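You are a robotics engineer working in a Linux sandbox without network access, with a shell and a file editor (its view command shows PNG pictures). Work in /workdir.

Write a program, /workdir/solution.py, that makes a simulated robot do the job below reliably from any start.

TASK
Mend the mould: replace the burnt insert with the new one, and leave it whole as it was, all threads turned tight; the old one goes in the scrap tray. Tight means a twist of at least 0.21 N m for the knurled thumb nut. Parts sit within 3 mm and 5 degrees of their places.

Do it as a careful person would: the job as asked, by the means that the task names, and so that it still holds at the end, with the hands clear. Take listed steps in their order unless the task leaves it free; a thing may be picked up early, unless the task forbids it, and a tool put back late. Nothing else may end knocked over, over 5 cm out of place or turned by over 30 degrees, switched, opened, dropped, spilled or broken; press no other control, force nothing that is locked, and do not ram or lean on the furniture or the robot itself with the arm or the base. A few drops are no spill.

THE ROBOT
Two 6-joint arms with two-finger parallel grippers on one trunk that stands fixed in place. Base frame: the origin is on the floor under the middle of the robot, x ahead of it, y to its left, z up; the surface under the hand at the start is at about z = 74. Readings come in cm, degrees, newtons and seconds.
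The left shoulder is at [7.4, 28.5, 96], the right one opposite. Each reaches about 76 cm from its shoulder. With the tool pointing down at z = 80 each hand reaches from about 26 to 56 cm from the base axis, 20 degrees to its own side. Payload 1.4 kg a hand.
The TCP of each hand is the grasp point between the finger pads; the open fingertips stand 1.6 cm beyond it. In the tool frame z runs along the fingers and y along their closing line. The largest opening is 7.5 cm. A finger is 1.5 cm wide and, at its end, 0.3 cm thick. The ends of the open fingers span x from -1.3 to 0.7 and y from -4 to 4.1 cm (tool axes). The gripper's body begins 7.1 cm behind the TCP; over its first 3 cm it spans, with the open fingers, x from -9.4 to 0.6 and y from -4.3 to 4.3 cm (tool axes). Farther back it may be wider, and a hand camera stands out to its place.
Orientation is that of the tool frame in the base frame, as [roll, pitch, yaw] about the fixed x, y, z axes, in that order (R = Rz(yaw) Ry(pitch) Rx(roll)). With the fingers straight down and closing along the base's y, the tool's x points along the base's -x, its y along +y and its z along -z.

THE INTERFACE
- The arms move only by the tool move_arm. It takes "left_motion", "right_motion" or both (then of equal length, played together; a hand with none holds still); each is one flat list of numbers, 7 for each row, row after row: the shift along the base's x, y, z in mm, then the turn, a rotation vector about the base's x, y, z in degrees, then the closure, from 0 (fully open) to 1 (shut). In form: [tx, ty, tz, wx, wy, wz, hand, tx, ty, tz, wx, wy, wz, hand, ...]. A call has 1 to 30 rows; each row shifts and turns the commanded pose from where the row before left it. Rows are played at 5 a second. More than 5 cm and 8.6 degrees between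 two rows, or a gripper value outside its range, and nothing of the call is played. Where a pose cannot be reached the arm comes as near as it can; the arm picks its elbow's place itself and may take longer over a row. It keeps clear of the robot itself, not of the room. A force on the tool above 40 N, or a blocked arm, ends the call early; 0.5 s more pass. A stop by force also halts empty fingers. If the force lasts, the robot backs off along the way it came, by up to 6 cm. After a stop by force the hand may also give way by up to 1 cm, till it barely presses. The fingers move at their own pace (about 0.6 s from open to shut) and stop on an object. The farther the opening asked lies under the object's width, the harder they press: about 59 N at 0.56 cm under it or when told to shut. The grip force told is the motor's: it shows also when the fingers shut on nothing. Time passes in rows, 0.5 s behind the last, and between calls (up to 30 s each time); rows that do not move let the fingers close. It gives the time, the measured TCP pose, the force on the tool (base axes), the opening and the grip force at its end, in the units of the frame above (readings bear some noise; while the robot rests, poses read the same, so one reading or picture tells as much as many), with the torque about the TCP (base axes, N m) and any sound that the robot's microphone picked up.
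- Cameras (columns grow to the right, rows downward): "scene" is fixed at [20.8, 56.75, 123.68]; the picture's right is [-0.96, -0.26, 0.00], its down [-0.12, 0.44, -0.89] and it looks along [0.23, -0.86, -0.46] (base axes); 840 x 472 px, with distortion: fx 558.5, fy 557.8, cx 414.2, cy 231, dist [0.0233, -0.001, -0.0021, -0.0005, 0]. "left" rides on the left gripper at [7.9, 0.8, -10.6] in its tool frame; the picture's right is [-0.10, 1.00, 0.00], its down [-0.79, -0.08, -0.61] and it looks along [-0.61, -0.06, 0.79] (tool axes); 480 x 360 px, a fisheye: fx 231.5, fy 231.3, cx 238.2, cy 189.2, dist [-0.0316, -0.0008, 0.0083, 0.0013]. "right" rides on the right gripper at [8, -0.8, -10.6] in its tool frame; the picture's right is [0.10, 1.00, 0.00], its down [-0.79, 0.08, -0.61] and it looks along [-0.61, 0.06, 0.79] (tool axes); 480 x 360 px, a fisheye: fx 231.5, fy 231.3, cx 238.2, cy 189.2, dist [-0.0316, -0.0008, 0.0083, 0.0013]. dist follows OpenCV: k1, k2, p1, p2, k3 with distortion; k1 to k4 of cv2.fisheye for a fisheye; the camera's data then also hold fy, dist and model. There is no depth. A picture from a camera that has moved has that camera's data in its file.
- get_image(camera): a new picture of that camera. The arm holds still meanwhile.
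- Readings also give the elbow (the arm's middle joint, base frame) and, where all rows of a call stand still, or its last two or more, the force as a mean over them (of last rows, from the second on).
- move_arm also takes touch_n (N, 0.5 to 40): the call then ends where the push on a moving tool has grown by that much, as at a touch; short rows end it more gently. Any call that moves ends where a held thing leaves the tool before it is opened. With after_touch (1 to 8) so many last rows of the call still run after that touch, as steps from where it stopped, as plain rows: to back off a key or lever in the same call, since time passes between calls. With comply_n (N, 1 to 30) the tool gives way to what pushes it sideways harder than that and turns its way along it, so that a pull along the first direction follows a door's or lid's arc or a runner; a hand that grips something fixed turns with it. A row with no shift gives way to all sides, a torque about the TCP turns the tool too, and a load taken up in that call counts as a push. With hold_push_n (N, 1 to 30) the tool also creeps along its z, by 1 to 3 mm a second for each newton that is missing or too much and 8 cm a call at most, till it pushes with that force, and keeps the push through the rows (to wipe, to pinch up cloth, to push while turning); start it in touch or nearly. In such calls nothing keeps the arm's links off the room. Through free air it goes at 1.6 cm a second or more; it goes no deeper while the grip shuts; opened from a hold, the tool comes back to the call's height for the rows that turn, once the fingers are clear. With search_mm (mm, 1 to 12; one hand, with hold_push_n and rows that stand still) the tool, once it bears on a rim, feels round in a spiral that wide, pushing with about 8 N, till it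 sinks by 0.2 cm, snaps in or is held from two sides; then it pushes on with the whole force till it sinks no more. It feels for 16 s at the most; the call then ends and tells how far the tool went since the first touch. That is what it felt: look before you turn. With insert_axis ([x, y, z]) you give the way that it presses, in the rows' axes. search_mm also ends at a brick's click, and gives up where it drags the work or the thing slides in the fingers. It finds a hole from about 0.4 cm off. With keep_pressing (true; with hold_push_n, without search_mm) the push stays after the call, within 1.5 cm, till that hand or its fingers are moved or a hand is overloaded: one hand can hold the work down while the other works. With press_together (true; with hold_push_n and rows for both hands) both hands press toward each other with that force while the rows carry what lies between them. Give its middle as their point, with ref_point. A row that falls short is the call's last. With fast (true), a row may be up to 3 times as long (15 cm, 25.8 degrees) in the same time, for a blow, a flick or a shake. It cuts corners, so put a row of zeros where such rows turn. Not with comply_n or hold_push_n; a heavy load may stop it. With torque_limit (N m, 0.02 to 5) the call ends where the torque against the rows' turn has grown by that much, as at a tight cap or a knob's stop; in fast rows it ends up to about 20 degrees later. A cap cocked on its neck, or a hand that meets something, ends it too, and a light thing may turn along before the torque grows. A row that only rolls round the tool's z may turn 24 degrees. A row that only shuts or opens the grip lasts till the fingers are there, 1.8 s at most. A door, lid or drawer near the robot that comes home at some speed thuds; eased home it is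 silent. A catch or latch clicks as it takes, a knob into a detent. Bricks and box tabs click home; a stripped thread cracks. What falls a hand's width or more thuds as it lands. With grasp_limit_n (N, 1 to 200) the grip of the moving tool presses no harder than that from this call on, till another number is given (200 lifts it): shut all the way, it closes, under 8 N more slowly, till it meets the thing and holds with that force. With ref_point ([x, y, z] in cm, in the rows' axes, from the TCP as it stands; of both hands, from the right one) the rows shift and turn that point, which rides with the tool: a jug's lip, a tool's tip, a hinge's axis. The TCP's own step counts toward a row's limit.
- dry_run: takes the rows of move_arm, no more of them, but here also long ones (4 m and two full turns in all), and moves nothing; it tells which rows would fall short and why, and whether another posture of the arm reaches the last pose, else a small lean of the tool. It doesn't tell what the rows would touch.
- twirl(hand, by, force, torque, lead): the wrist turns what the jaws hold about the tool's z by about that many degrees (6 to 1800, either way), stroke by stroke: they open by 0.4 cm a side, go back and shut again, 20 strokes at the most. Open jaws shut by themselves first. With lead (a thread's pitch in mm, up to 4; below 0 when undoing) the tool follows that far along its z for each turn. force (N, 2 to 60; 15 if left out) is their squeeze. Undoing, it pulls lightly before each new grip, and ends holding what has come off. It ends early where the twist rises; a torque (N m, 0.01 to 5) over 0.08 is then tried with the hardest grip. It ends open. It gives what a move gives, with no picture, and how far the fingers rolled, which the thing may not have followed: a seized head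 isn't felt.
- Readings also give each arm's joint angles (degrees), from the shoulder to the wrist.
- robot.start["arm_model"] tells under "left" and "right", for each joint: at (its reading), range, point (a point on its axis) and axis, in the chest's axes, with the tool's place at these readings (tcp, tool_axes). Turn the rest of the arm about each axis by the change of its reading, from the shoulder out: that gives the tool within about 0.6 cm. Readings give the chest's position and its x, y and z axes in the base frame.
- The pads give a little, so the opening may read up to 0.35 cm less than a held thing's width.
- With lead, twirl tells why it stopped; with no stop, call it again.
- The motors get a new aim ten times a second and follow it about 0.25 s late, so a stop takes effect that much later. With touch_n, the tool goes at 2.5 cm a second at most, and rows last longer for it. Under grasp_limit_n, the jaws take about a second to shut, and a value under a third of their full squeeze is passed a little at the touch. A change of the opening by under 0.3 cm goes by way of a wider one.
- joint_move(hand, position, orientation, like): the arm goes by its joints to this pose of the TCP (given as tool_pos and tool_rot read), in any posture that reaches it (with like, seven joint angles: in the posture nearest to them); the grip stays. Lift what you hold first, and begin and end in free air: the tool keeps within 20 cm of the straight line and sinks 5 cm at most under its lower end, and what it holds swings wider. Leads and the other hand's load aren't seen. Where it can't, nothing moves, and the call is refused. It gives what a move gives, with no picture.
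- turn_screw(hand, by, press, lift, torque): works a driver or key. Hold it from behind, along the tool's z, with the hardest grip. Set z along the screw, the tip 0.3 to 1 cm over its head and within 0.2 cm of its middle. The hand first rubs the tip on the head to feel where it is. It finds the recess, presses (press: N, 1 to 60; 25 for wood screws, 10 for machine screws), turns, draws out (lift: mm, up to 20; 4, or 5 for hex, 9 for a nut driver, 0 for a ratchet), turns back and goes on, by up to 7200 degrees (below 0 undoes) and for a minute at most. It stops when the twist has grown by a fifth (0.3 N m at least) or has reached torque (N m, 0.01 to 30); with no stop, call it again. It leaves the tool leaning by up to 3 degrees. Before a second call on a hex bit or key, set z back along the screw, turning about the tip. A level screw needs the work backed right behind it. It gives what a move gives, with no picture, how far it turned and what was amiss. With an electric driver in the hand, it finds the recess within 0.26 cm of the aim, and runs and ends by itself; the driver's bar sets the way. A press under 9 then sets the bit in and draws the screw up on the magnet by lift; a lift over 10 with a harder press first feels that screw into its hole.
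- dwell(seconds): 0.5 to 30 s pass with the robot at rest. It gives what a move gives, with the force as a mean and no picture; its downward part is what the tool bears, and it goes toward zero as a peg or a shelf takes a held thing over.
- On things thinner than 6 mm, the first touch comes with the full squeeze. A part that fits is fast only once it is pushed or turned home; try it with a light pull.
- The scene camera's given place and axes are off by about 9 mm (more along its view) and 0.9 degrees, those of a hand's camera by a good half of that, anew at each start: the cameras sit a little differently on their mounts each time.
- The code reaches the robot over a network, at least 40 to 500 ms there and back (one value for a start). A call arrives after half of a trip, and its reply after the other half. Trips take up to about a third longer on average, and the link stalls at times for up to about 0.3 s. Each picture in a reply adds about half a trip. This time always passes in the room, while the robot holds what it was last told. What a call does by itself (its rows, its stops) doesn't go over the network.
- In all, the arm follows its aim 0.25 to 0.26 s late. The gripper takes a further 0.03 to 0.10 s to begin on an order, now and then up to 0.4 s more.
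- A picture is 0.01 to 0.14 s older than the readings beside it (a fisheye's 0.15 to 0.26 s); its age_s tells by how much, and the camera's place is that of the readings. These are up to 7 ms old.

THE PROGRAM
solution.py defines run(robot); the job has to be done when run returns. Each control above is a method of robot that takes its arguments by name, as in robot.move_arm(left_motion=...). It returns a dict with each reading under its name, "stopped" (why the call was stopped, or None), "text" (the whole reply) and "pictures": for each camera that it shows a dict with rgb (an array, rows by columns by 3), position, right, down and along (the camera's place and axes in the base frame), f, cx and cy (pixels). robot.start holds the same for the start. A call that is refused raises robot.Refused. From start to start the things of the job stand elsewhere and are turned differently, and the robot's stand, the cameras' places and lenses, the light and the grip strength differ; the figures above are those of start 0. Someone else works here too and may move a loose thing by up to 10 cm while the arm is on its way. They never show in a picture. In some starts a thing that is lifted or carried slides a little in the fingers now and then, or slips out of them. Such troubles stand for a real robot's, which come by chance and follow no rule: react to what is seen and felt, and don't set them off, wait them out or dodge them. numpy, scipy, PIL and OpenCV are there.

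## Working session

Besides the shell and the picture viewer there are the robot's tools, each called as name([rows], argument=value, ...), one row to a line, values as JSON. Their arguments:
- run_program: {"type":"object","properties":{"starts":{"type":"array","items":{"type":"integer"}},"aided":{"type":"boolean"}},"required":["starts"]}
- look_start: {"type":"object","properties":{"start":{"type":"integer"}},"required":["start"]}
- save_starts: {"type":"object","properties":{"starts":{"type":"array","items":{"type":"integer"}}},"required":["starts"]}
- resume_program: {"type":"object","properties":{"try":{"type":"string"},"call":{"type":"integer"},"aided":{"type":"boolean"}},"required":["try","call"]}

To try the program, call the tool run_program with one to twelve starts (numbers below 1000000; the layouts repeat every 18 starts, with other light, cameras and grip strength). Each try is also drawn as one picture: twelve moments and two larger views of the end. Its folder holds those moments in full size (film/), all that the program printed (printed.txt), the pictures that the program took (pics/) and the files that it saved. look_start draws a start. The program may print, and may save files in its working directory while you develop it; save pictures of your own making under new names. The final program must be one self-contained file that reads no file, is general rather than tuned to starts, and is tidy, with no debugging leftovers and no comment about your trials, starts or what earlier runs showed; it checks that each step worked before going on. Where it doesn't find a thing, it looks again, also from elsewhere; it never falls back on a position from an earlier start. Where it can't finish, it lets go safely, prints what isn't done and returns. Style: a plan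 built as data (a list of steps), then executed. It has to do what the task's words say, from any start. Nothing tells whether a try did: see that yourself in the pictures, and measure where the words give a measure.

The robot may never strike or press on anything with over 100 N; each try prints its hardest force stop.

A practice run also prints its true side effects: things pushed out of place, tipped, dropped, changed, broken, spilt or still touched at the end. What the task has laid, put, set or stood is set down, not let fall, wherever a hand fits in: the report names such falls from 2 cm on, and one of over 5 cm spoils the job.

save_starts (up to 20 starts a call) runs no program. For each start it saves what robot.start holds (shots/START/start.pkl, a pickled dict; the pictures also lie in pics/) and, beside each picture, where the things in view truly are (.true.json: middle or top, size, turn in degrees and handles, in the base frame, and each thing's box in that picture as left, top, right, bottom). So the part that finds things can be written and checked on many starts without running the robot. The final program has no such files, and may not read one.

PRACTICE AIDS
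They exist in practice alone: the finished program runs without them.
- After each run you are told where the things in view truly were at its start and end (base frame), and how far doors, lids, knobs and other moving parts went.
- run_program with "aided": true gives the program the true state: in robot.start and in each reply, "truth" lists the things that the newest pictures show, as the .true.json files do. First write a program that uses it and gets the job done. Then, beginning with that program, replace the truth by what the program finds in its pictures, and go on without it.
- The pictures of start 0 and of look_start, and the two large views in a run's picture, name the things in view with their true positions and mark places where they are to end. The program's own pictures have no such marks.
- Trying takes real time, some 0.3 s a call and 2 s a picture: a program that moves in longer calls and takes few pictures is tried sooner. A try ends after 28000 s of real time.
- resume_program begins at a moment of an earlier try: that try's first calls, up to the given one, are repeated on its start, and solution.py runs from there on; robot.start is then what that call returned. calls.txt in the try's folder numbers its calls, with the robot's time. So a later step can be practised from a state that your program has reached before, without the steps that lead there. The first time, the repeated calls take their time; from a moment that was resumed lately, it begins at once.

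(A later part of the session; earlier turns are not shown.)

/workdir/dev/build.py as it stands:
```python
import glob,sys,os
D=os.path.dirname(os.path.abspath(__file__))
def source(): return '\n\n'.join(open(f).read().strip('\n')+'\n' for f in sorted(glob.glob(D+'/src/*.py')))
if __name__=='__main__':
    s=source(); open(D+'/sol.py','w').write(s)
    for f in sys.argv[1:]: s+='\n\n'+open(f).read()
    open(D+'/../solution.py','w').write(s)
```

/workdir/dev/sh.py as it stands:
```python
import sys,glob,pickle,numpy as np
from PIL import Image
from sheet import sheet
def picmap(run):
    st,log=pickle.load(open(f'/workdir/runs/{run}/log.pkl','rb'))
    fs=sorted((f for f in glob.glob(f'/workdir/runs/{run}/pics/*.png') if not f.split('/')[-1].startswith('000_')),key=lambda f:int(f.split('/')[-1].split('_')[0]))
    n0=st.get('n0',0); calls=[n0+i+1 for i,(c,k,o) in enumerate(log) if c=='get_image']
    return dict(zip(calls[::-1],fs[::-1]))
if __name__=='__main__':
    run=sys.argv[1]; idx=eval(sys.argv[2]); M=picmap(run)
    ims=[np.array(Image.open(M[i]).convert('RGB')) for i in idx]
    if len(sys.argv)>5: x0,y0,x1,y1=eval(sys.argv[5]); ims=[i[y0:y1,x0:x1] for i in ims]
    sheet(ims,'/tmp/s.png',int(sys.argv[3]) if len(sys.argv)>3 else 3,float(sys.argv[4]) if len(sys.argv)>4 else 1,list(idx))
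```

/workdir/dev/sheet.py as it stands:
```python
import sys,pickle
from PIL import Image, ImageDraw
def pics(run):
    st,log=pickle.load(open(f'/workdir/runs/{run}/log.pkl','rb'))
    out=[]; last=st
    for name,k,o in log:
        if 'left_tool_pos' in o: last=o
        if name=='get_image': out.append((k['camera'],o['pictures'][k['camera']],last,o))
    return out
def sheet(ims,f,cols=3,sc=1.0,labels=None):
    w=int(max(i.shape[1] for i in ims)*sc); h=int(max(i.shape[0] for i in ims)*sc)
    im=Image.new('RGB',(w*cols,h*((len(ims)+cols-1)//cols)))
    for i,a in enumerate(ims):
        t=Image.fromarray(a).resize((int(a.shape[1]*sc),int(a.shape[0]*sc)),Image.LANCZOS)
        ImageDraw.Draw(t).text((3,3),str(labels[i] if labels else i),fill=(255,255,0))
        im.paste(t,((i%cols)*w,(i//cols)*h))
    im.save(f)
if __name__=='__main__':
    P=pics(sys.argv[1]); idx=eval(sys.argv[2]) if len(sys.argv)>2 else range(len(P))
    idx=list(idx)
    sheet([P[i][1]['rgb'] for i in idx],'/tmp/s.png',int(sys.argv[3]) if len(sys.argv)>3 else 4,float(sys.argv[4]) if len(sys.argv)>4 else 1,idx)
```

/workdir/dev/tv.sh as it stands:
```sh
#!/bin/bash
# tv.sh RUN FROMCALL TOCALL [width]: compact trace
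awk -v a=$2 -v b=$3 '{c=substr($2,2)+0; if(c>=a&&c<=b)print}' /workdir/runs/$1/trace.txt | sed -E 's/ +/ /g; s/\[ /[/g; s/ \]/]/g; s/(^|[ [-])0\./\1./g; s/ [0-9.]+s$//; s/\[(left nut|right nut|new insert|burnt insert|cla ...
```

```bash
cd /workdir/dev; cat src/40_arm.py; cat x_dev.py
```

```text
# ---------------------------------------------------------------- the arms


class Trouble(Exception):
    """A step did not work out."""


class Link:
    """The robot and its latest readings."""

    def __init__(self, robot):
        self.robot, self.reply = robot, robot.start

    def call(self, control, **arguments):
        try:
            reply = getattr(self.robot, control)(**arguments)
        except self.robot.Refused as refusal:
            raise Trouble(f"{control} was refused: {refusal}") from refusal
        if "left_tool_pos" in reply:
            self.reply = reply
        return reply

    def view(self, camera):
        return View(self.call("get_image", camera=camera)["pictures"][camera])


class Chain:
    """An arm's kinematics as its motors tell them, and the stiffness of its joints in N m a radian."""

    STIFFNESS = np.array([80, 80, 90, 12, 12, 12])

    def __init__(self, start, side):
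        model = start["arm_model"][side]
        chest = pose(start["chest position"], np.array(start["chest axes"]).T)
        self.used = [i for i, axis in enumerate(model["axis"]) if norm(axis) > 0.5]
        self.zero = np.array(model["at"])[self.used]
        self.low, self.high = (np.array(model["range"])[self.used] + (2.5, -2.5)).T
        self.low[2] = max(self.low[2], 20)  # a straighter elbow swings wide at the least change
        self.points = apply(chest, np.array(model["point"])[self.used])
        self.axes = np.array([chest[:3, :3] @ model["axis"][i] / norm(model["axis"][i]) for i in self.used])
        self.tool = chest @ pose(model["tcp"], Rotation.from_matrix(np.array(model["tool_axes"]).T).as_matrix())

    def forward(self, joints):
        """The tool's pose, and its change per degree of each joint."""
        turns = rot(self.axes * (joints - self.zero)[..., None])
        links = pose(self.points - (turns @ self.points[..., None])[..., 0], turns)
        frames = np.stack(list(itertools.accumulate(np.moveaxis(links, -3, 0), np.matmul)), -3)
        axes = (frames[..., :3, :3] @ self.axes[..., None])[..., 0]
        points = (frames[..., :3, :3] @ self.points[..., None])[..., 0] + frames[..., :3, 3]
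        tool = frames[..., -1, :, :] @ self.tool
        return tool, flipped(np.concatenate([np.cross(axes, tool[..., None, :3, 3] - points) * RAD, axes], -1))

    def yielding(self, joints, point):
        """For an upward newton at a point in tool axes: the degrees that each joint gives way,
        and the cm that this point rises."""
        tools, slopes = self.forward(joints)
        lever = np.cross(tools[:, :3, :3] @ point, (0, 0, RAD))
        rise = slopes[:, 2] + (lever[..., None] * slopes[:, 3:]).sum(1)
        give = rise / (100 * RAD ** 2 * self.STIFFNESS)
        return give, (give * rise).sum(1, keepdims=True)

    def bearing(self, frame):
        """The direction from the shoulder to a frame's origin."""
        return np.degrees(np.arctan2(frame[..., 1, 3] - self.points[0, 1], frame[..., 0, 3] - self.points[0, 0]))

    def roll(self, frame):
        return wrap(heading(frame) - self.bearing(frame))

    def solve(self, goals, seeds=None):
        """Joint angles for a stack of tool poses, or as near as the joints allow, and which poses
        they reach."""
        if seeds is None:
            seeds = np.tile([0.0, 45, 70, 55, 90, 0], (len(goals), 1))
            seeds[:, [0, 5]] = np.c_[self.bearing(goals), self.roll(goals)] * np.sign(self.axes[[0, 5], 2])
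        joints, weight = np.clip(seeds, self.low, self.high), np.array([1, 1, 1, 0.3, 0.3, 0.3])
        unsolved = np.arange(len(goals))
        for _ in range(14):
            tools, slopes = self.forward(joints[unsolved])
            miss = gap(tools, goals[unsolved]) * weight
            off = norm(miss) > 0.01
            unsolved, miss, slopes = unsolved[off], miss[off], slopes[off] * weight[:, None]
            if not off.any():
                break
            pull, now = (flipped(slopes) @ miss[..., None])[..., 0], joints[unsolved]
            movable = ~((now <= self.low) & (pull < 0) | (now >= self.high) & (pull > 0))
            slopes = slopes * movable[:, None]
            step = np.linalg.solve(flipped(slopes) @ slopes + 1e-4 * np.eye(6), (pull * movable)[..., None])[..., 0]
            step *= np.minimum(1, 25 / (np.abs(step).max(1, keepdims=True) + 1e-9))
            joints[unsolved] = np.clip(now + step, self.low, self.high)
        return joints, ~np.isin(np.arange(len(goals)), unsolved)


class Misreading:
    """How far the tool truly lies from its reading: a Gaussian process over the arm's postures,
    learnt from sightings of the mould."""

    SMOOTH = np.diag([0.15] * 3 + [0.25] * 3) ** 2
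    PLAY = np.diag([0.08, 0.14, 0.06, 0.15, 0.15, 0.2]) ** 2

    def __init__(self, chain):
        self.chain, self.seen = chain, []
        self.tilting = np.linalg.inv(chain.forward(np.array([0, 35, 80, 60, 90, 0]))[1])[:, 3:]
        self.postures = self.weights = self.trend = None

    def features(self, joints):
        """The errors that offset joints, a tilted wrist, a bent hand or a misjudged mould would give."""
        tools, slopes = self.chain.forward(joints)
        in_tool = np.zeros_like(slopes)
        in_tool[:, :3, :3], in_tool[:, 3:, 3:] = 0.1 * tools[:, :3, :3], 0.3 * tools[:, :3, :3]
        fixed = np.broadcast_to(np.diag([0.8] * 3 + [1.5] * 3), slopes.shape)
        swivel = np.c_[np.cross((0, 0, RAD), tools[:, :3, 3] - (45, 0, 0)), np.tile((0, 0, 1), (len(tools), 1))]
        return np.concatenate([slopes * 0.7, slopes @ self.tilting * 2.0, in_tool, fixed, 3 * swivel[..., None]], -1)

    def likeness(self, joints, scale):
        return np.exp(-(norm(joints[:, None] - self.postures) / scale) ** 2)

    def learn(self, joints, error, spread):
        self.seen = [entry for entry in self.seen if norm(entry[0] - joints) > 5][-50:] + [(joints, error, spread)]
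        self.postures = np.array([entry[0] for entry in self.seen])
        features = self.features(self.postures).reshape(6 * len(self.seen), -1)
        matrix = features @ features.T + np.kron(self.likeness(self.postures, 40), self.SMOOTH)
        for i, entry in enumerate(self.seen):
            matrix[6 * i:6 * i + 6, 6 * i:6 * i + 6] += entry[2] + self.PLAY
        weights = np.linalg.solve(matrix, np.concatenate([entry[1] for entry in self.seen]))
        self.weights, self.trend = weights.reshape(-1, 6), features.T @ weights

    def at(self, joints):
        if not self.seen:
            return np.zeros_like(joints)
        play = self.likeness(joints, 25)[:, -1:] * (self.PLAY @ self.weights[-1])
        return self.features(joints) @ self.trend + self.likeness(joints, 40) @ self.weights @ self.SMOOTH + play


class Arm:
    """One arm, moved in true poses.

    aim is its commanded pose, which is only roughly known while adrift, and lead is how far that
    must lie beyond what the model of its soft joints says. load is the thing in its hand; grasp
    is that thing's pose in tool axes as it was gripped or last slid, and hold as it was last seen.
    """

    def __init__(self, link, side):
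        self.link, self.side = link, side
        self.outward = 1 if side == "left" else -1
        self.resting = shift(27, 36 * self.outward, TABLE_Z + 24) @ hand_down()
        self.chain = Chain(link.robot.start, side)
        self.misreading = Misreading(self.chain)
        view = View(link.robot.start["pictures"][side])
        self.mount = inverse(self.reading) @ view.eye
        self.table_tone = view.tone_at(grid(np.arange(20, 34), span(36, 1), [TABLE_Z]))
        self.aim, self.adrift, self.opening = self.reading, False, min(self.width, FULL_OPENING)
        self.carry(None)

    def carry(self, thing, grip=PINCH):
        """Note what the fingers hold now. They have drawn it to their middle and squared it."""
        if thing:
            miss = gap(np.eye(4), inverse(thing.pose @ grip) @ self.tool)
            grip = grip @ nudged(np.eye(4), miss * (1, 0, 1, 0, 1, 0))
        self.load, self.lead, self.slid = thing, np.zeros(6), False
        self.hold = self.grasp = inverse(grip)

    @property
    def outline(self):
        """Points in tool axes that cover the hand and its load."""
        points = hand_points(max(self.opening, self.width))
        return np.vstack([points, apply(self.hold, self.load.shape.points)]) if self.load else points

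    @property
    def load_width(self):
        return self.load.shape.width(inverse(self.grasp))

    def height_over(self, goal):
        return gap(goal, self.tool @ self.hold)[2]

    def read(self, name):
        return np.array(self.link.reply[f"{self.side}_{name}"], float)

    @property
    def reading(self):
        return pose(self.read("tool_pos"), Rotation.from_euler("xyz", self.read("tool_rot"), degrees=True).as_matrix())

    @property
    def joints(self):
        return self.read("joint angles")[self.chain.used]

    @property
    def width(self):
        return float(self.read("width"))

    @property
    def twist(self):
        """The torque that the hand meets as it turns something clockwise, seen from above."""
        return self.read("wrist_torque")[2]

    @property
    def tool(self):
        return nudged(self.reading, self.misreading.at(self.joints[None])[0])

    def strain(self, goals):
        """How near true poses take the arm to its joints' limits or to being stretched; infinite
        for those that it cannot reach, or only by crowding the other arm at its rest."""
        joints = self.chain.solve(goals)[0]
        joints, reached = self.chain.solve(nudged(goals, -self.misreading.at(joints)), joints)
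        slack, bend = np.minimum(joints - self.chain.low, self.chain.high - joints).min(1), joints[:, 2]
        strain = np.maximum(7 - slack, 0) + np.maximum(55 - bend, 0) ** 2 / 25
        apart = norm(goals[:, :2, 3] - self.resting[:2, 3] * (1, -1))
        return np.where(reached & (slack > 0.5) & (bend > 24) & (apart > 21), strain, np.inf)

    def aims(self, goals, press=0.0):
        """The commands that bring the tool with its load to true poses, or as near as the joints
        allow. With press it also pushes straight down, so that it would sink that far if it could."""
        goals = np.reshape(goals, (-1, 4, 4))
        joints = self.chain.solve(goals)[0]
        for _ in range(2):
            joints = self.chain.solve(nudged(goals, -self.misreading.at(joints)), joints)[0]
        miss = gap(nudged(self.chain.forward(joints)[0], self.misreading.at(joints)), goals)
        if norm(miss[:, :3]).max() > 8 or norm(miss[:, 3:]).max() > 25:
            raise Trouble(f"the way leads out of the {self.side} arm's reach")
        centre, weight = (self.load.shape.middle, self.load.shape.weight) if self.load else (np.zeros(3), 0)
        give, rise = self.chain.yielding(joints, apply(self.hold, centre))
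        return self.feasible(nudged(self.chain.forward(joints + give * (weight - press / rise))[0], self.lead), joints)

    def feasible(self, aims, seeds):
        return self.chain.forward(self.chain.solve(aims, seeds)[0])[0]

    def circling(self, aims, radius, rows, per_turn=4):
        """Aims on a rocking spiral that winds in from radius to nothing. It shakes the joints loose
        from their friction, and works a load into its place."""
        angle, size = np.arange(rows + 1) * 2 * np.pi / per_turn, np.linspace(radius, 0, rows + 1)
        rocking = min(5, 50 / self.load.shape.extent.max()) if self.load else 5
        x, y = size * np.cos(angle), size * np.sin(angle)
        return nudged(aims, np.c_[x, y, 0 * x, rocking * y, -rocking * x, rocking * size * np.cos(0.7 * angle)])

    def view(self):
        """A picture from the hand's camera, placed in the world, with the gripper masked out."""
        view, tool = self.link.view(self.side), self.tool
        view.eye, view.colours = tool @ self.mount, colour_masks(view.rgb, self.table_tone)
        view.rgb *= np.exp(5 - self.table_tone[2])  # the same exposure in every camera
        view.free &= ~view.cover([apply(tool, piece) for piece in gripper_pieces(self.side, self.width)], 1)
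        return view

    def calibrate(self):
        """Find the camera's place on the hand from the outline of the fingers."""
        shots = []
        for width in (3.0, FULL_OPENING):
            self.play([width])
            view = self.link.view(self.side)
            view.eye = inverse(self.reading) @ view.eye
            shots.insert(0, (view, self.width))
        fit = find_camera_mount(self.side, shots)
        if fit.share > 0.7:
            self.mount = fit.pose
        return fit.share > 0.7

    def play(self, aims, pace=3.0, twist=8.0, **options):
        """Command the aims one after the other, in rows of at most pace cm and twist degrees.
        A number among them is a new opening of the jaws. Tells why the arm stopped early, or None."""
        rows, passed = [], [self.aim]
        for aim in aims:
            if np.isscalar(aim):
                self.opening, aim = float(np.clip(aim, 0, FULL_OPENING)), passed[-1]
            way = gap(passed[-1], aim)
            for left in range(int(np.ceil(max(norm(way[:3]) / pace, norm(way[3:]) / twist, 1))), 0, -1):
                step = np.round(gap(passed[-1], aim) / left, 2)  # the robot keeps no more digits
                passed.append(nudged(passed[-1], step))
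                rows.append(np.r_[step[:3] * 10, step[3:], 1 - self.opening / FULL_OPENING])
        for first in range(0, len(rows), 30):
            motion = {f"{self.side}_motion": np.concatenate(rows[first:first + 30]).tolist()}
            reply = self.link.call("move_arm", **motion, **options)
            if reply["stopped"] or "out of reach" in reply["text"]:
                self.link.call("dwell", seconds=1.0)
                self.aim, self.adrift = self.reading, True
                return reply["stopped"] or "could not reach its goal"
            self.aim = passed[min(first + 30, len(rows))]
        return None

    def move(self, aims, pace=3.0, twist=8.0, **options):
        """Play aims where nothing should stop the arm or take its load."""
        stopped = self.play(aims, pace, twist, **options)
        if self.load and self.width < self.load_width - 0.5:
            lost = self.load
            lost.pose = self.tool @ self.hold
            lost.doubt()
            self.carry(None)
            raise Trouble(f"the {lost.name} slipped out of the fingers")
        if stopped:
            raise Trouble(f"the {self.side} arm {stopped}")

    def shifted(self, aim, step):
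        """The aim, moved in the world by a step as far as the arm can follow."""
        return self.feasible((step @ aim)[None], self.joints[None])[0]

    def regain(self):
        """Find the commanded pose again after a stop, in free air."""
        if self.adrift:
            self.move(self.circling(self.aim, 0.3, 10), 1.5)
            self.lead, self.adrift = np.zeros(6), False
            self.aim = self.aims(self.tool)[0]

    def settle(self, goal, within=0.1):
        """Come to a true pose in free air."""
        for _ in range(3):
            self.move(self.circling(self.aims(goal), 0.3, 10), 1.5)
            miss = gap(self.tool, goal)
            self.lead = np.clip(self.lead + 0.5 * miss, -1, 1)
            if norm(miss[:2]) < within and abs(miss[2]) < 2 * within and norm(miss[3:]) < 5 * within:
                break
# ---- development only: tracing, logging, resuming
import pickle,time,json,os,traceback,copy
np.set_printoptions(precision=2,suppress=True,linewidth=220)
DEV=dict(log=[],truth={},m=None,f=None,depth=0,n=0)
def tr(*a):
    m=DEV['m']
    if DEV['f']: print(f"{m.link.reply['time_s']:6.1f} c{DEV['n']}",'  '*DEV['depth']+' '.join(str(x) for x in a),file=DEV['f'],flush=True)
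def dev_truth(thing):
    names={'right nut':'knurled thumb nut','left nut':'knurled thumb nut','new insert':'insert'}
    c=[t for t in DEV['truth'] if t['name']==names.get(thing.name,thing.name)]
    if not c or thing.pose is None: return ''
    sc=DEV['m'].scene; back=DEV.get('M',np.eye(4))@inverse(sc.mould.pose) if 'M' in DEV else np.eye(4)
    p=apply(back@thing.pose,thing.shape.middle); t=min(c,key=lambda t:norm(p-t['centre']))
    return f"[{thing.name} true {t['centre']} yaw {t['yaw']} tilt {t['tilt']} est-true {p-t['centre']} lean {lean(thing.pose):.1f}]"
_call=Link.call
def _logged(self,control,**k):
    o=_call(self,control,**k); DEV['log'].append((control,k,{a:b for a,b in o.items() if a!='pictures'})); DEV['n']+=1
    if o.get('truth'): DEV['truth']=o['truth']
    ex=[l for l in o['text'].split('\n') if l and not l.startswith(('stops so far','left_','right_','chest','time_s','left joints','right joints','picture'))] if control!='get_image' else []
    if ex: tr('  !!',ex)
    return o
Link.call=_logged
def traced(cls,name,after=None,before=None):
    f=getattr(cls,name)
    def g(self,*a,**k):
        if before: tr(name,before(self,*a,**k)); DEV['depth']+=1
        try: r=f(self,*a,**k)
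        finally:
            if before: DEV['depth']-=1
        if after:
            s=after(self,r,*a,**k)
            if s: tr(name,'->',s)
        return r
    setattr(cls,name,g)
def fs(f): return 'None' if f is None else f"{f.share:.2f}/{f.count}"
def pz(T): return f"{T[:3,3]} yaw {heading(T):.0f} tilt {-np.degrees(np.arcsin(T[2,0])):.0f}"
for n in('sight_mould','find_mould'):
    def keep(s,r,*a): DEV['fit']=r
    traced(Scene,n,keep)
KIND={ON_TABLE:'T',NEAR_TABLE:'N',IN_PLACE:'P',ASKEW:'A',LYING:'L'}
def _bf(s,r,view,thing,starts,sigma,*a): DEV['bf']=DEV.get('bf','')+(f" {KIND[sigma]}{r[0]:.2f}" if r[0] else '')
traced(Scene,'best_fit',_bf)
_look=Worker.look
def look(self,arm,**k):
    T,h=arm.tool,arm.hold; DEV['bf']=''; t=time.process_time(); v=_look(self,arm,**k)
    DEV.setdefault('views',{})[DEV['n']]=(v.eye,[(x.name,x.pose) for x in self.scene.things()])
    tr('look',arm.side[0],pz(arm.tool),fs(DEV.get('fit')),gap(T,arm.tool),*(['hold',v.hold_seen,'SLID'*bool(arm.slid),gap(h,arm.hold),dev_truth(arm.load)] if arm.load else []),f"{time.process_time()-t:.1f}s"); DEV['bf']=''
    return v
Worker.look=look
def _loc(s,r,view,thing,thorough=True,*a,**k):
    b,DEV['bf']=DEV['bf'],''
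    return f"{thing.name} {'' if thorough else 'passing'} {r} {thing.grade:.2f} {'fitted'*bool(thing.fitted)} <{b}> {dev_truth(thing)}" if r or thorough else ''
traced(Scene,'locate',_loc)
def _mr(s,r,view,thing):
    b,DEV['bf']=DEV['bf'],''
    return f"{r if r is None else round(r,2)} {b} {dev_truth(thing)}"
traced(Scene,'measure_rise',_mr)
traced(Arm,'settle',lambda s,r,goal,*a:f"miss {gap(s.tool,goal)} lead {s.lead}")
traced(Arm,'calibrate',lambda s,r:f"{r} {s.mount[:3,3]}")
def lg(l): return f"{l.arm.side} cost {l.cost:.1f} from {pz(l.source@l.grip)} to {pz(l.goal@l.grip)} lean {lean(l.source):.0f}>{lean(l.goal):.0f}"
traced(Worker,'route',lambda s,r,thing,*a:f"{thing.name} direct {r[1]} {lg(r[0])}")
traced(Worker,'righting',lambda s,r,thing,*a:f"{thing.name} {lg(r)}")
traced(Mender,'learn_bias',lambda s,r,nut,sw:f"{s.biases.get(s.key(nut,sw))}")
traced(Mender,'tighten',lambda s,r,nut,*a:f"{r} {dev_truth(nut)}",lambda s,*a:'')
traced(Worker,'wiggle',lambda s,r,arm,goal,*a:f"{a} {gap(goal,arm.tool@arm.hold)}")
traced(Worker,'lower',lambda s,r,arm,goal,*a:f"{np.array(a)} {r:.2f} off {gap(goal,arm.tool@arm.hold)} F {arm.read('contact_force')}")
traced(Worker,'lift',lambda s,r,arm,thing,*a:f"{r} {dev_truth(thing)}")
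traced(Worker,'clasp',lambda s,r,arm,thing,*a:f"w {arm.width} {arm.read('grip_force')}N {dev_truth(thing)}")
traced(Worker,'approach',lambda s,r,arm,thing,grip:f"miss {gap(arm.tool,thing.pose@grip)}",lambda s,arm,thing,grip:thing.name)
traced(Worker,'set_down',None,lambda s,arm,goal:f"{arm.load.name} {pz(goal)}")
traced(Worker,'seat',None,lambda s,arm,*a:arm.load.name)
traced(Worker,'recover',None,lambda s:'')
traced(Mender,'swing_for',lambda s,r,nut:f"{r.arm.side} tilt {180-lean(r.grip):.0f} {r.low:.0f}..{r.high:.0f}")
def _play(s,r,aims,*a,**k):
    if (k.get('fast') or len(aims)==4) and s.read('grip_force')>5: return f"lag {gap(s.reading,s.aim)} yaw {heading(s.tool):.0f} z {s.reading[2,3]:.2f} F {s.read('contact_force')} T {s.twist:.2f} w {s.width}"
traced(Arm,'play',_play)
_init=Trouble.__init__
def _tinit(s,*a): _init(s,*a); tr('TROUBLE',*a)
Trouble.__init__=_tinit
def dev_state(m):
    sc=m.scene; one=lambda t:(t.pose,t.fitted,t.home,t.grade)
    return dict(things={k:([one(t) for t in v] if isinstance(v,list) else one(v)) for k,v in vars(sc).items() if k!='bare'},bare=sc.bare.copy(),
        arms=[(a.mount,a.aim,a.lead,a.opening,list(a.misreading.seen)) for a in m.arms],M=DEV.get('M'),biases={(k[0].name,k[1].side,k[2]):v for k,v in m.biases.items()})
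def dev_restore(m,s):
    sc=m.scene; sc.bare=s['bare']; del sc.inserts[len(s['things']['inserts']):]
    m.biases={(sc.named(k[0]),m.arms[k[1]=='left'],k[2]):v for k,v in s.get('biases',{}).items()}
    if s.get('M') is not None: DEV['M']=s['M']
    for k,v in s['things'].items():
        for t,x in zip(getattr(sc,k),v) if isinstance(v,list) else [(getattr(sc,k),v)]:
            t.pose,t.fitted,t.home,t.grade=x
            if np.ndim(t.grade): t.grade=float(t.pose is not None)
    if sc.spare.home is not None: sc.spare.home=sc.burnt.home
    for a,(a.mount,a.aim,a.lead,a.opening,seen) in ((a,x) for a,x in zip(m.arms,s['arms'])):
        if seen: a.misreading.seen=seen[:-1]; a.misreading.learn(*seen[-1])
class Proxy:
    def __init__(s,r,start): s.r=r; s.start=start; s.Refused=r.Refused
    def __getattr__(s,n): return getattr(s.r,n)
def run(robot):
    first,last,start=0,len(PLAN),robot.start; states={}
    cfg=json.load(open('/workdir/dev/cfg.json')); last=cfg.get('last',last)
    if robot.start['time_s']>0:
        start,old=pickle.load(open(f"/workdir/runs/{cfg['from']}/states.pkl",'rb'))
        first=min(old,key=lambda k:abs(old[k][1]-robot.start['time_s'])); m=Mender(Proxy(robot,start)); m.link.reply=robot.start; dev_restore(m,old[first][2]); DEV['n']=old[first][0]
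    else:
        m=Mender(robot)
        b=[t for t in start.get('truth',[]) if t['name']=='clamp bar']
        if b: DEV['M']=shift(*b[0]['centre'][:2],74)
    DEV['m']=m; DEV['f']=open('trace.txt','w')
    try:
        for i in range(first,last):
            states[i]=(DEV['n'],m.link.reply['time_s'],dev_state(m)); tr('STEP',i,PLAN[i].aim)
            if not carry_out(m,PLAN[i]): print('FAILED at',PLAN[i].aim); carry_out(m,PLAN[-1]); break
        else: states[last]=(DEV['n'],m.link.reply['time_s'],dev_state(m)); print('done')
    except Exception: tr(traceback.format_exc()); print(traceback.format_exc()[-400:])
    finally:
        pickle.dump((start,states),open('states.pkl','wb')); pickle.dump((start,DEV['log']),open('log.pkl','wb')); pickle.dump(DEV.get('views'),open('views.pkl','wb'))
```

```bash
cd /workdir/dev; grep -n "scrap tray" ../runs/021_start226/trace.txt | cut -c1-220 | head -20; grep -n "set_down\|TROUBLE\|STEP" ../runs/021_start226/trace.txt | cut -c1-160 | head -30
```

```text
8:  30.4 c22 locate -> scrap tray passing True 0.78  < T0.78> [scrap tray true [46.6, 8.2, 75.5] yaw -106.0 tilt 0 est-true [ 0.25  0.01 -0.09] lean 0.3]
10:  33.0 c24 locate -> scrap tray passing True 0.80  < T0.82> [scrap tray true [46.6, 8.2, 75.5] yaw -106.0 tilt 0 est-true [-0.1   0.16 -0.06] lean 0.2]
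12:  39.1 c27 locate -> scrap tray passing True 0.82  < T0.82> [scrap tray true [46.6, 8.2, 75.5] yaw -106.0 tilt 0 est-true [-0.09  0.08 -0.11] lean 0.2]
18:  52.4 c37 locate -> scrap tray passing True 0.76  < T0.76> [scrap tray true [46.6, 8.2, 75.5] yaw -106.0 tilt 0 est-true [-0.03 -0.01 -0.14] lean 0.1]
20:  52.4 c37 locate -> scrap tray  True 0.76  < T0.75 T0.76> [scrap tray true [46.6, 8.2, 75.5] yaw -106.0 tilt 0 est-true [-0.03 -0.01 -0.14] lean 0.1]
21:  55.4 c39 locate -> scrap tray passing True 0.80  < T0.80> [scrap tray true [46.6, 8.2, 75.5] yaw -106.0 tilt 0 est-true [ 0.05  0.01 -0.23] lean 0.1]
23:  55.4 c39 locate -> scrap tray  True 0.80  < T0.79 T0.80> [scrap tray true [46.6, 8.2, 75.5] yaw -106.0 tilt 0 est-true [ 0.05  0.01 -0.23] lean 0.1]
73: 208.3 c102 locate -> scrap tray passing True 0.91  < T0.91> [scrap tray true [46.6, 8.2, 75.5] yaw -106.0 tilt 0 est-true [ 0.18  0.29 -0.22] lean 0.2]
151: 422.6 c199 STEP 4 put the burnt insert in the scrap tray
162: 442.6 c210 locate -> scrap tray  True 0.90  < T0.90> [scrap tray true [46.7, 8.2, 75.5] yaw -106.0 tilt 0 est-true [ 0.18  0.21 -0.27] lean 0.4]
194: 505.5 c240 locate -> scrap tray  True 0.93  < N0.95> [scrap tray true [46.8, 8.4, 75.5] yaw -106.0 tilt 0 est-true [ 0.12 -0.34 -0.22] lean 1.5]
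217: 543.1 c262 locate -> scrap tray  True 0.65  < N0.82 N0.82> [scrap tray true [46.8, 8.4, 75.5] yaw -106.0 tilt 0 est-true [ 0.26  0.32 -0.37] lean 1.1]
224: 553.9 c269     locate -> scrap tray passing True 0.79  < T0.79> [scrap tray true [46.8, 8.4, 75.5] yaw -106.0 tilt 0 est-true [-0.21 -0.24 -0.  ] lean 0.2]
227: 559.9 c273     locate -> scrap tray passing True 0.83  < T0.88> [scrap tray true [46.8, 8.4, 75.5] yaw -106.0 tilt 0 est-true [-0.26 -0.26  0.07] lean 0.3]
230: 564.7 c276 locate -> scrap tray passing True 0.82  < T0.82> [scrap tray true [46.8, 8.4, 75.5] yaw -106.0 tilt 0 est-true [-0.05 -0.03 -0.1 ] lean 0.2]
232: 564.7 c276 locate -> scrap tray  True 0.82  < T0.82 T0.82> [scrap tray true [46.8, 8.4, 75.5] yaw -106.0 tilt 0 est-true [-0.05 -0.03 -0.1 ] lean 0.2]
245: 585.9 c287 locate -> scrap tray  True 0.82  < T0.82 T0.62> [scrap tray true [46.8, 8.4, 75.5] yaw -106.0 tilt 0 est-true [ 0.1  -0.08 -0.2 ] lean 0.2]
254: 603.1 c298     locate -> scrap tray passing True 0.85  < T0.85> [scrap tray true [46.9, 8.4, 75.5] yaw -106.0 tilt 0 est-true [ 0.01 -0.29 -0.04] lean 0.2]
257: 606.9 c301 locate -> scrap tray passing True 0.82  < T0.82> [scrap tray true [46.9, 8.4, 75.5] yaw -106.0 tilt 0 est-true [-0.13 -0.02 -0.15] lean 0.2]
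259: 606.9 c301 locate -> scrap tray  True 0.82  < T0.82 T0.82> [scrap tray true [46.9, 8.4, 75.5] yaw -106.0 tilt 0 est-true [-0.13 -0.02 -0.15] lean 0.2]
1:   0.0 c0 STEP 0 find the mould, the new insert and the tray
24:  55.4 c39 STEP 1 take off the right nut
65: 191.7 c91 set_down right nut [ 52. -40.  74.] yaw 90 tilt -0
70: 200.3 c97 STEP 2 take off the left nut
124: 361.6 c168 set_down left nut [46.  8. 74.] yaw 90 tilt -0
133: 384.7 c180 STEP 3 lift off the clamp bar
143: 408.3 c190 set_down clamp bar [ 38. -18.  74.] yaw -1 tilt -0
151: 422.6 c199 STEP 4 put the burnt insert in the scrap tray
163: 442.6 c210 set_down burnt insert [44.51  6.89 74.12] yaw 73 tilt -0
166: 449.9 c214   TROUBLE something is in the way under the burnt insert
168: 451.3 c215   set_down burnt insert [34. 16. 74.] yaw 60 tilt -0
195: 505.5 c240 set_down burnt insert [47.04  7.9  74.18] yaw -77 tilt 1
198: 511.1 c244   TROUBLE something is in the way under the burnt insert
200: 512.5 c245   set_down burnt insert [48. 22. 74.] yaw -75 tilt -0
218: 543.1 c262 set_down burnt insert [46.21  8.84 74.04] yaw -77 tilt 1
221: 549.1 c266   TROUBLE something is in the way under the burnt insert
223: 550.5 c267   set_down burnt insert [36. 16. 74.] yaw -90 tilt -0
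246: 585.9 c287 set_down burnt insert [47.02  8.13 74.2 ] yaw -47 tilt -0
249: 592.2 c291   TROUBLE something is in the way under the burnt insert
251: 593.6 c292   set_down burnt insert [54. 20. 74.] yaw -45 tilt -0
274: 625.5 c312 set_down burnt insert [47.28  8.19 74.29] yaw -62 tilt 1
277: 631.3 c316   TROUBLE something is in the way under the burnt insert
279: 632.9 c317   set_down burnt insert [54. 20. 74.] yaw -60 tilt -0
298: 663.4 c334 set_down burnt insert [46.98  8.34 74.31] yaw 58 tilt -0
301: 668.9 c338   TROUBLE something is in the way under the burnt insert
303: 670.3 c339   set_down burnt insert [36. 16. 74.] yaw 60 tilt -0
330: 713.2 c363 set_down burnt insert [47.    7.78 74.21] yaw -92 tilt 1
333: 718.8 c367   TROUBLE something is in the way under the burnt insert
335: 720.2 c368   set_down burnt insert [36. 16. 74.] yaw -90 tilt -0
353: 756.8 c387 set_down burnt insert [46.97  8.19 74.15] yaw 73 tilt 2
```

```bash
cd /workdir/dev; for r in ../runs/021_* ../runs/015_*; do echo $r; grep -h "TROUBLE" $r/trace.txt | cut -c1-120 | head -4; done; cat hv.py; cat hn.py
```

```text
../runs/021_start159
 580.7 c269   TROUBLE the left nut lies otherwise than it was seen before
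../runs/021_start225
../runs/021_start226
 449.9 c214   TROUBLE something is in the way under the burnt insert
 511.1 c244   TROUBLE something is in the way under the burnt insert
 549.1 c266   TROUBLE something is in the way under the burnt insert
 592.2 c291   TROUBLE something is in the way under the burnt insert
../runs/021_start237
../runs/021_start244
 577.8 c246   TROUBLE the clamp bar lies otherwise than it was seen before
../runs/021_start247
../runs/021_start249
 596.1 c282   TROUBLE the left nut has slid in the fingers
 641.7 c306   TROUBLE the left nut has slid in the fingers
../runs/021_start256
 430.1 c187 TROUBLE the burnt insert slipped out of the fingers
 472.8 c208 TROUBLE the burnt insert slipped out of the fingers
../runs/021_start257
../runs/021_start264
../runs/021_start290
../runs/021_start295
../runs/015_start143
../runs/015_start144
../runs/015_start147
../runs/015_start151
../runs/015_start156
../runs/015_start159
 203.7 c95   TROUBLE the place for the right nut is taken
 208.1 c98     TROUBLE the place for the right nut is taken
 216.1 c101     TROUBLE the place for the right nut is taken
 220.7 c104     TROUBLE the place for the right nut is taken
"""hv.py RUN a b : compact in-hand looks"""
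import sys,re,numpy as np
a,b=int(sys.argv[2]),int(sys.argv[3]); f=lambda s:' '.join(f"{float(x):.2f}".replace('0.','.',1) if abs(float(x))<1 else f"{float(x):.1f}" for x in s.split())
for l in open(f'/workdir/runs/{sys.argv[1]}/trace.txt'):
    m=re.match(r'\s*([\d.]+) c(\d+) +(.*)',l)
    if not m or not a<=int(m[2])<=b: continue
    h=re.search(r'hold (\w+) (SLID)? ?\[(.*?)\] \[(.*?) true \[(.*?)\] yaw (\S+) tilt (\d+) est-true \[(.*?)\] lean ([\d.]+)',l)
    if h: print('c'+m[2],h[4][:5],h[1][0],h[2] or '','dh',f(h[3]),'| T',h[5].replace(',',''),'t'+h[7],'e',f(h[8]),'l',h[9])
    elif re.match('clasp|lower|wiggle|TROUBLE|seat|set_down|STEP',m[3]): print('c'+m[2],re.sub(r' +',' ',re.sub(r'\[[a-z ]+ true','[T',m[3]))[:110])
"""offline harness: setup(run,call) -> scene with the poses known then, view (gripper masked), truth in the scene's frame"""
import build,sys,pickle,json,time,glob,functools; exec(build.source())
from sh import picmap
from PIL import Image
from sheet import sheet
np.set_printoptions(precision=2,suppress=True,linewidth=200)
@functools.lru_cache(2)
def data(run):
    d=f'/workdir/runs/{run}/'; st,log=pickle.load(open(d+'log.pkl','rb'))
    return picmap(run),pickle.load(open(d+'views.pkl','rb')),st,log,pickle.load(open(d+'states.pkl','rb'))[1]
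NAMES={'right nut':'knurled thumb nut','left nut':'knurled thumb nut','new insert':'insert'}
class A: pass
def setup(run,c):
    M,views,st,log,states=data(run); j=json.load(open(M[c][:-4]+'.json')); j['rgb']=np.array(Image.open(M[c]).convert('RGB')); v=View(j)
    v.eye,poses=views[c][:2]; side=log[c-1][1]['camera']; S=states[max(states)][2]; arm=A(); arm.side=side; arm.mount=S['arms'][side=='left'][0]; arm.tool=v.eye@inverse(arm.mount)
    r=next(o for _,_,o in log[c-1::-1] if side+'_width' in o); arm.width=r[side+'_width']; arm.force=r[side+'_grip_force']
    tone=View(st['pictures'][side]).tone_at(grid(np.arange(20, 34), span(36, 1), [TABLE_Z])); v.colours=colour_masks(v.rgb,tone); v.rgb*=np.exp(5-tone[2])
    v.free&=~v.cover([apply(arm.tool,p) for p in gripper_pieces(side,arm.width)],1)
    sc=Scene(); P=dict(poses)
    if 'mould' not in P: return None
    sc.set_mould(P['mould']); sc.burnt.home=sc.spare.home=sc.inserts.pop(1).home
    for t in(sc.bar,*sc.nuts,sc.burnt,sc.spare,sc.tray):
        t.pose=None; t.doubt()
        if t.name in P: t.note(P[t.name],t.home is not None and norm(gap(P[t.name],sc.home(t))[:2])<.02)
    sc.bare=S['bare']
    fit=sc.sight_mould(v); v.sure=fit is not None; v.fit=fit
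    back=sc.mould.pose@inverse(S['M']); T=[]
    for t in log[c-1][2].get('truth',[]):
        if 'centre' in t: T.append(dict(t,at=apply(back,np.array(t['centre'],float))))
    return sc,v,arm,T
def err(t,T):
    p=apply(t.pose,t.shape.middle); c=[x for x in T if x['name']==NAMES.get(t.name,t.name)]
    if not c: return None,None
    x=min(c,key=lambda x:norm(x['at']-p)); return p-x['at'],x
def draw(v,things,k=1,box=None):
    im=cv2.resize(v.rgb.astype(np.uint8),None,fx=k,fy=k,interpolation=cv2.INTER_CUBIC)
    for t in things:
        for p in v.pixels(moved(t.pose,t.shape.visible(t.pose,v.eye[:3,3]))[:,:3]): cv2.circle(im,tuple(np.round((p+.5)*k-.5).astype(int).tolist()),1,(255,0,255),-1)
    return im
LAST=[]
_bf=Scene.best_fit
def bf(s,v,t,st,sig,tk):
    r=_bf(s,v,t,st,sig,tk); LAST.append(({ON_TABLE:'T',NEAR_TABLE:'N',IN_PLACE:'P',ASKEW:'A',LYING:'L'}[sig],round(float(r[0]),2))); return r
Scene.best_fit=bf
```

```bash
cd /workdir/dev; python3 hv.py 021_start249 270 345 | head -70
```

```text
c278 clasp -> w 2.78 50.5N [T [38.3, 9.2, 75.1] yaw -52.0 tilt 0 est-true [ 0.07 0.02 -0.08] lean 0.1]
c280 left  T SLID dh .06 -.05 -.00 -.04 4.1 .02 | T 38.2 9.3 77.7 t0 e .14 -.08 -.06 l 4.1
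c280 seat left nut
c282 left  T SLID dh -.14 .06 .04 -.21 -5.4 .11 | T 47.8 0.9 83.3 t4 e .02 .08 -.03 l 5.2
c282 TROUBLE the left nut has slid in the fingers
c282 set_down left nut [38. 10. 74.] yaw 60 tilt -0
c284 left  T SLID dh -.00 -.02 .03 -.15 -.01 .03 | T 38.2 9.2 78.4 t1 e .11 .08 -.08 l 0.7
c286 lower -> [0] -0.17 off [-0.03 0.01 -0.17 0.04 -0.22 -0.07] F [-0.6 0.1 3.2]
c302 clasp -> w 2.74 50.1N [T [38.3, 9.3, 75.1] yaw 11.0 tilt 0 est-true [ 0.02 -0.04 -0.05] lean 0.1]
c304 left  T SLID dh .05 -.03 .08 -.08 4.1 .02 | T 38.1 9.3 77.6 t1 e .15 -.01 -.10 l 4.2
c304 seat left nut
c306 left  T SLID dh -.14 .04 .03 -.35 -5.3 .13 | T 47.8 0.8 83.5 t4 e .04 .09 -.08 l 4.9
c306 TROUBLE the left nut has slid in the fingers
c306 set_down left nut [38. 10. 74.] yaw 60 tilt -0
c308 left  T SLID dh -.01 -.01 .03 .07 -.01 -.01 | T 38.1 9.2 78.4 t1 e .14 .09 -.05 l 0.8
c310 lower -> [0] -0.13 off [-0.1 0.03 -0.13 0.03 -0.07 -0.08] F [ 0.1 -1. 2.7]
c327 clasp -> w 2.75 50.2N [T [38.2, 9.2, 75.1] yaw 75.0 tilt 0 est-true [ 0.07 0.08 -0.08] lean 0.1]
c329 left  T  dh -.01 -.03 .06 -.02 -.04 .00 | T 38.1 9.3 77.5 t1 e .06 .05 -.06 l 0.4
c329 seat left nut
c331 left  T  dh -.01 .02 -.04 -.32 -.03 .05 | T 47.7 0.8 83.4 t1 e .06 .02 -.02 l 0.5
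c335 left  T  dh .01 .01 .01 -.11 .05 .03 | T 47.3 0.8 81.4 t0 e -.01 -.01 .04 l 0.4
c337 left  T  dh .01 -.00 -.00 .33 -.04 -.06 | T 47.5 0.7 81.8 t1 e .01 -.03 .05 l 0.2
c341 left  T  dh -.01 .02 -.01 -.22 .02 .04 | T 47.6 0.9 81.9 t1 e .02 -.05 .03 l 0.0
c343 left  T  dh -.01 -.02 .02 -.10 .01 .02 | T 47.5 0.9 81.7 t0 e .04 -.03 .00 l 0.3
c344 lower -> [0.29] 0.09 off [ 0.06 -0.06 0.09 -0.15 -0.07 -0.02] F [ 1.4 -0.9 1. ]
c345 left  F  dh .00 .00 .00 .00 .00 .00 | T 47.5 0.8 80.9 t0 e .01 -.03 -.00 l 0.2
```

```bash
cd /workdir/dev; ./tv.sh 021_start256 178 235 200 | head -70
```

```text
c179 look l [42.86 -6.61 83.36] yaw 2 tilt 20 .93/392 [-.03 .04 -.09 -.18 -.06 .02]
c180 settle -> miss [-.07 .04 -.12 .19 .11 .02] lead [-.03 .02 -.06 .1 .05 .01]
c181 look l [42.86 -6.77 83.17] yaw 2 tilt 20 .92/382 [-.05 -.05 -.02 .05 .03 -.02]
c182 approach -> miss [-.01 -.05 -.03 -.14 .08 -.26]
c183 clasp -> w 3.17 47.6N [T [44.4, -7.0, 78.0] yaw -90.0 tilt 0 est-true [. . .] lean .0]
c185 look l [42.75 -6.58 83.16] yaw 2 tilt 20 .92/332 [-. .02 -.09 .05 .12 -.17] hold True [-.01 -.04 -. -.2 -.19 -.04] [T [44.2, -6.9, 81.3] yaw -90.0 tilt 1 est-true [.08 -.03 -.08] lean .6]
c185 lift -> True [T [44.2, -6.9, 81.3] yaw -90.0 tilt 1 est-true [.08 -.03 -.08] lean .6]
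c186 !! ['stopped in row 17 (left hand): the held thing left the tool; the commanded pose is now the measured one']
c187 TROUBLE the burnt insert slipped out of the fingers
c187 recover 
c192 locate -> burnt insert passing True .78 < T0.81 T0.22> [T [46.7, 11.9, 76.0] yaw -84.0 tilt 0 est-true [.11 -.1 -.07] lean .1]
c192 look l [44.11 20.32 87.33] yaw -14 tilt 12 .97/392 [-.11 -.07 .09 -.06 -.04 -.06]
c192 locate -> burnt insert True .82 < T0.82 T0.81 T0.22 L0.85 L0.23> [T [46.7, 11.9, 76.0] yaw -84.0 tilt 0 est-true [.11 -.11 -.08] lean .1]
c194 locate -> burnt insert passing True .87 < T0.88 T0.14> [T [46.7, 11.9, 76.0] yaw -84.0 tilt 0 est-true [.06 -.03 .02] lean .2]
c194 look l [44.74 11.93 89.26] yaw 26 tilt 12 .96/318 [-.05 .11 .13 -.18 .04 .07]
c194 route -> burnt insert direct True left cost .1 from [44.82 12.18 78.03] yaw 9 tilt 8 to [46.87 24.45 78.17] yaw 9 tilt 8 lean 0>0
c194 approach burnt insert
c197 look l [44.9 12.13 81.65] yaw 9 tilt 9 .98/297 [.05 -.03 .03 .02 -.08 -.08]
c197 locate -> burnt insert True .85 < T0.85 P0.44 T0.79 A0.86> [T [46.7, 11.9, 76.0] yaw -84.0 tilt 0 est-true [.07 -.01 -.04] lean .1]
c199 settle -> miss [-.08 -.01 -.08 .15 .16 -.34] lead [.07 -.01 .09 .03 -.15 -.26]
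c200 locate -> burnt insert passing True .85 < T0.85> [T [46.7, 11.9, 76.0] yaw -84.0 tilt 0 est-true [.07 -.01 -.04] lean .1]
c200 look l [44.88 12.2 81.18] yaw 9 tilt 8 .98/294 [-.03 -.02 -.07 .03 .06 .02]
c200 locate -> burnt insert True .86 < T0.85 P0.44 T0.85 A0.89> [T [46.7, 11.9, 76.0] yaw -84.0 tilt 0 est-true [.15 -.02 -.09] lean 1.0]
c201 settle -> miss [.07 .06 .12 .02 -.28 .28] lead [.11 .02 .15 .04 -.29 -.12]
c202 look l [44.83 12.25 81.02] yaw 8 tilt 9 .98/296 [.03 .09 .02 .02 -.11 .07]
c202 locate -> burnt insert True .88 < T0.88> [T [46.7, 11.9, 76.0] yaw -84.0 tilt 0 est-true [.09 -. -.05] lean .1]
c203 settle -> miss [.02 -.01 .02 -. -.14 -.08] lead [.12 .01 .16 .04 -.36 -.16]
c204 look l [44.82 12.17 81.09] yaw 9 tilt 8 .98/292 [-. -.05 -.05 -.05 .12 -.07]
c204 locate -> burnt insert True .85 < T0.85> [T [46.7, 11.9, 76.0] yaw -84.0 tilt 0 est-true [.07 -.01 -.04] lean .1]
c205 approach -> miss [-.11 -. -.25 .04 .18 -.36]
c206 clasp -> w 3.16 56.4N [T [46.7, 11.8, 76.0] yaw -84.0 tilt 0 est-true [.07 .09 -.04] lean .1]
c207 !! ['stopped in row 12 (left hand): the held thing left the tool; the commanded pose is now the measured one']
c208 TROUBLE the burnt insert slipped out of the fingers
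c208 recover 
c213 locate -> burnt insert passing True .86 < T0.87> [T [46.3, 11.8, 76.0] yaw -84.0 tilt 0 est-true [.07 -.07 -.07] lean .1]
c213 look l [42.32 14.04 86.93] yaw -24 tilt 12 .96/282 [.01 .09 -.05 -.02 -.06 .18]
c213 route -> burnt insert direct True left cost .1 from [44.42 12.05 77.94] yaw 8 tilt 8 to [46.87 24.45 78.17] yaw 9 tilt 8 lean 0>0
c213 approach burnt insert
c216 look l [44.36 11.95 81.57] yaw 7 tilt 8 .99/314 [-.04 -.11 .04 -.04 -.08 -.18]
c216 locate -> burnt insert True .86 < T0.86> [T [46.3, 11.8, 76.0] yaw -84.0 tilt 0 est-true [.02 .03 -.04] lean .1]
c217 settle -> miss [.02 -.04 -.1 -.09 -.05 .28] lead [.01 -.02 -.05 -.04 -.03 .14]
c218 look l [44.37 12.21 81.21] yaw 8 tilt 8 .98/298 [.01 .05 -.06 .09 .03 .01]
c218 locate -> burnt insert True .85 < T0.85> [T [46.3, 11.8, 76.0] yaw -84.0 tilt 0 est-true [.04 .02 -.05] lean .1]
c219 approach -> miss [.03 -.04 -.03 .09 .02 -.22]
c220 clasp -> w 3.18 56.8N [T [46.3, 11.8, 76.0] yaw -84.0 tilt 0 est-true [.04 .02 -.05] lean .1]
c222 look l [44.34 12.15 80.7] yaw 9 tilt 8 .98/297 [.01 .04 -.03 .02 .07 .1] hold True [.02 -.03 .04 .12 -.13 -.] [T [46.2, 11.8, 78.6] yaw -84.0 tilt 0 est-true [.14 .02 -.07] lean .3]
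c222 lift -> True [T [46.2, 11.8, 78.6] yaw -84.0 tilt 0 est-true [.14 .02 -.07] lean .3]
c224 look l [46.79 24.58 83.49] yaw 9 tilt 7 .99/129 [-.04 -.07 -.03 .09 .04 -.] hold True [-. -. . .03 -.01 .03] [T [49.2, 24.1, 81.4] yaw -84.0 tilt 1 est-true [.09 .06 -.09] lean .4]
c224 locate -> scrap tray True .89 < T0.89> [T [49.1, 24.0, 75.5] yaw -128.0 tilt 0 est-true [.17 -.1 -.19] lean .3]
c224 set_down burnt insert [47.7 24.46 74.21] yaw 9 tilt -0
c226 look l [46.97 24.47 82.59] yaw 9 tilt 8 .98/119 [.04 .12 .02 -.05 -.03 .13] hold True [-. .01 . -.12 .01 -.01] [T [49.5, 24.1, 80.5] yaw -84.0 tilt 1 est-true [.01 -.05 -.08] lean .7]
c228 lower -> [0] .06 off [.07 -.01 .06 -.07 -.11 -.06] F [-1.6 .1 -1.2]
c230 locate -> burnt insert passing True .83 < T0.83 T0.18> [T [49.3, 23.8, 76.4] yaw -84.0 tilt 0 est-true [.1 .05 -.22] lean .1]
c230 look l [46.8 24.27 81.49] yaw 9 tilt 8 .99/110 [.01 -.03 -.01 .03 . -.04]
c230 locate -> burnt insert True .86 < T0.86> [T [49.3, 23.8, 76.4] yaw -84.0 tilt 0 est-true [-.02 .02 -.06] lean .1]
c230 STEP 5 fit the new insert
c230 route -> new insert direct True right cost 1.8 from [26.94 -12.53 78.01] yaw 35 tilt 2 to [43.45 -6.66 80.04] yaw 2 tilt 2 lean 0>0
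c230 approach new insert
c234 look r [27.06 -12.69 81.31] yaw 35 tilt 2 None [. . . . . .]
c234 locate -> new insert True .90 < N0.91> [T [27.5, -11.8, 76.0] yaw -57.0 tilt 0 est-true [-.08 .24 -.03] lean .3]
```

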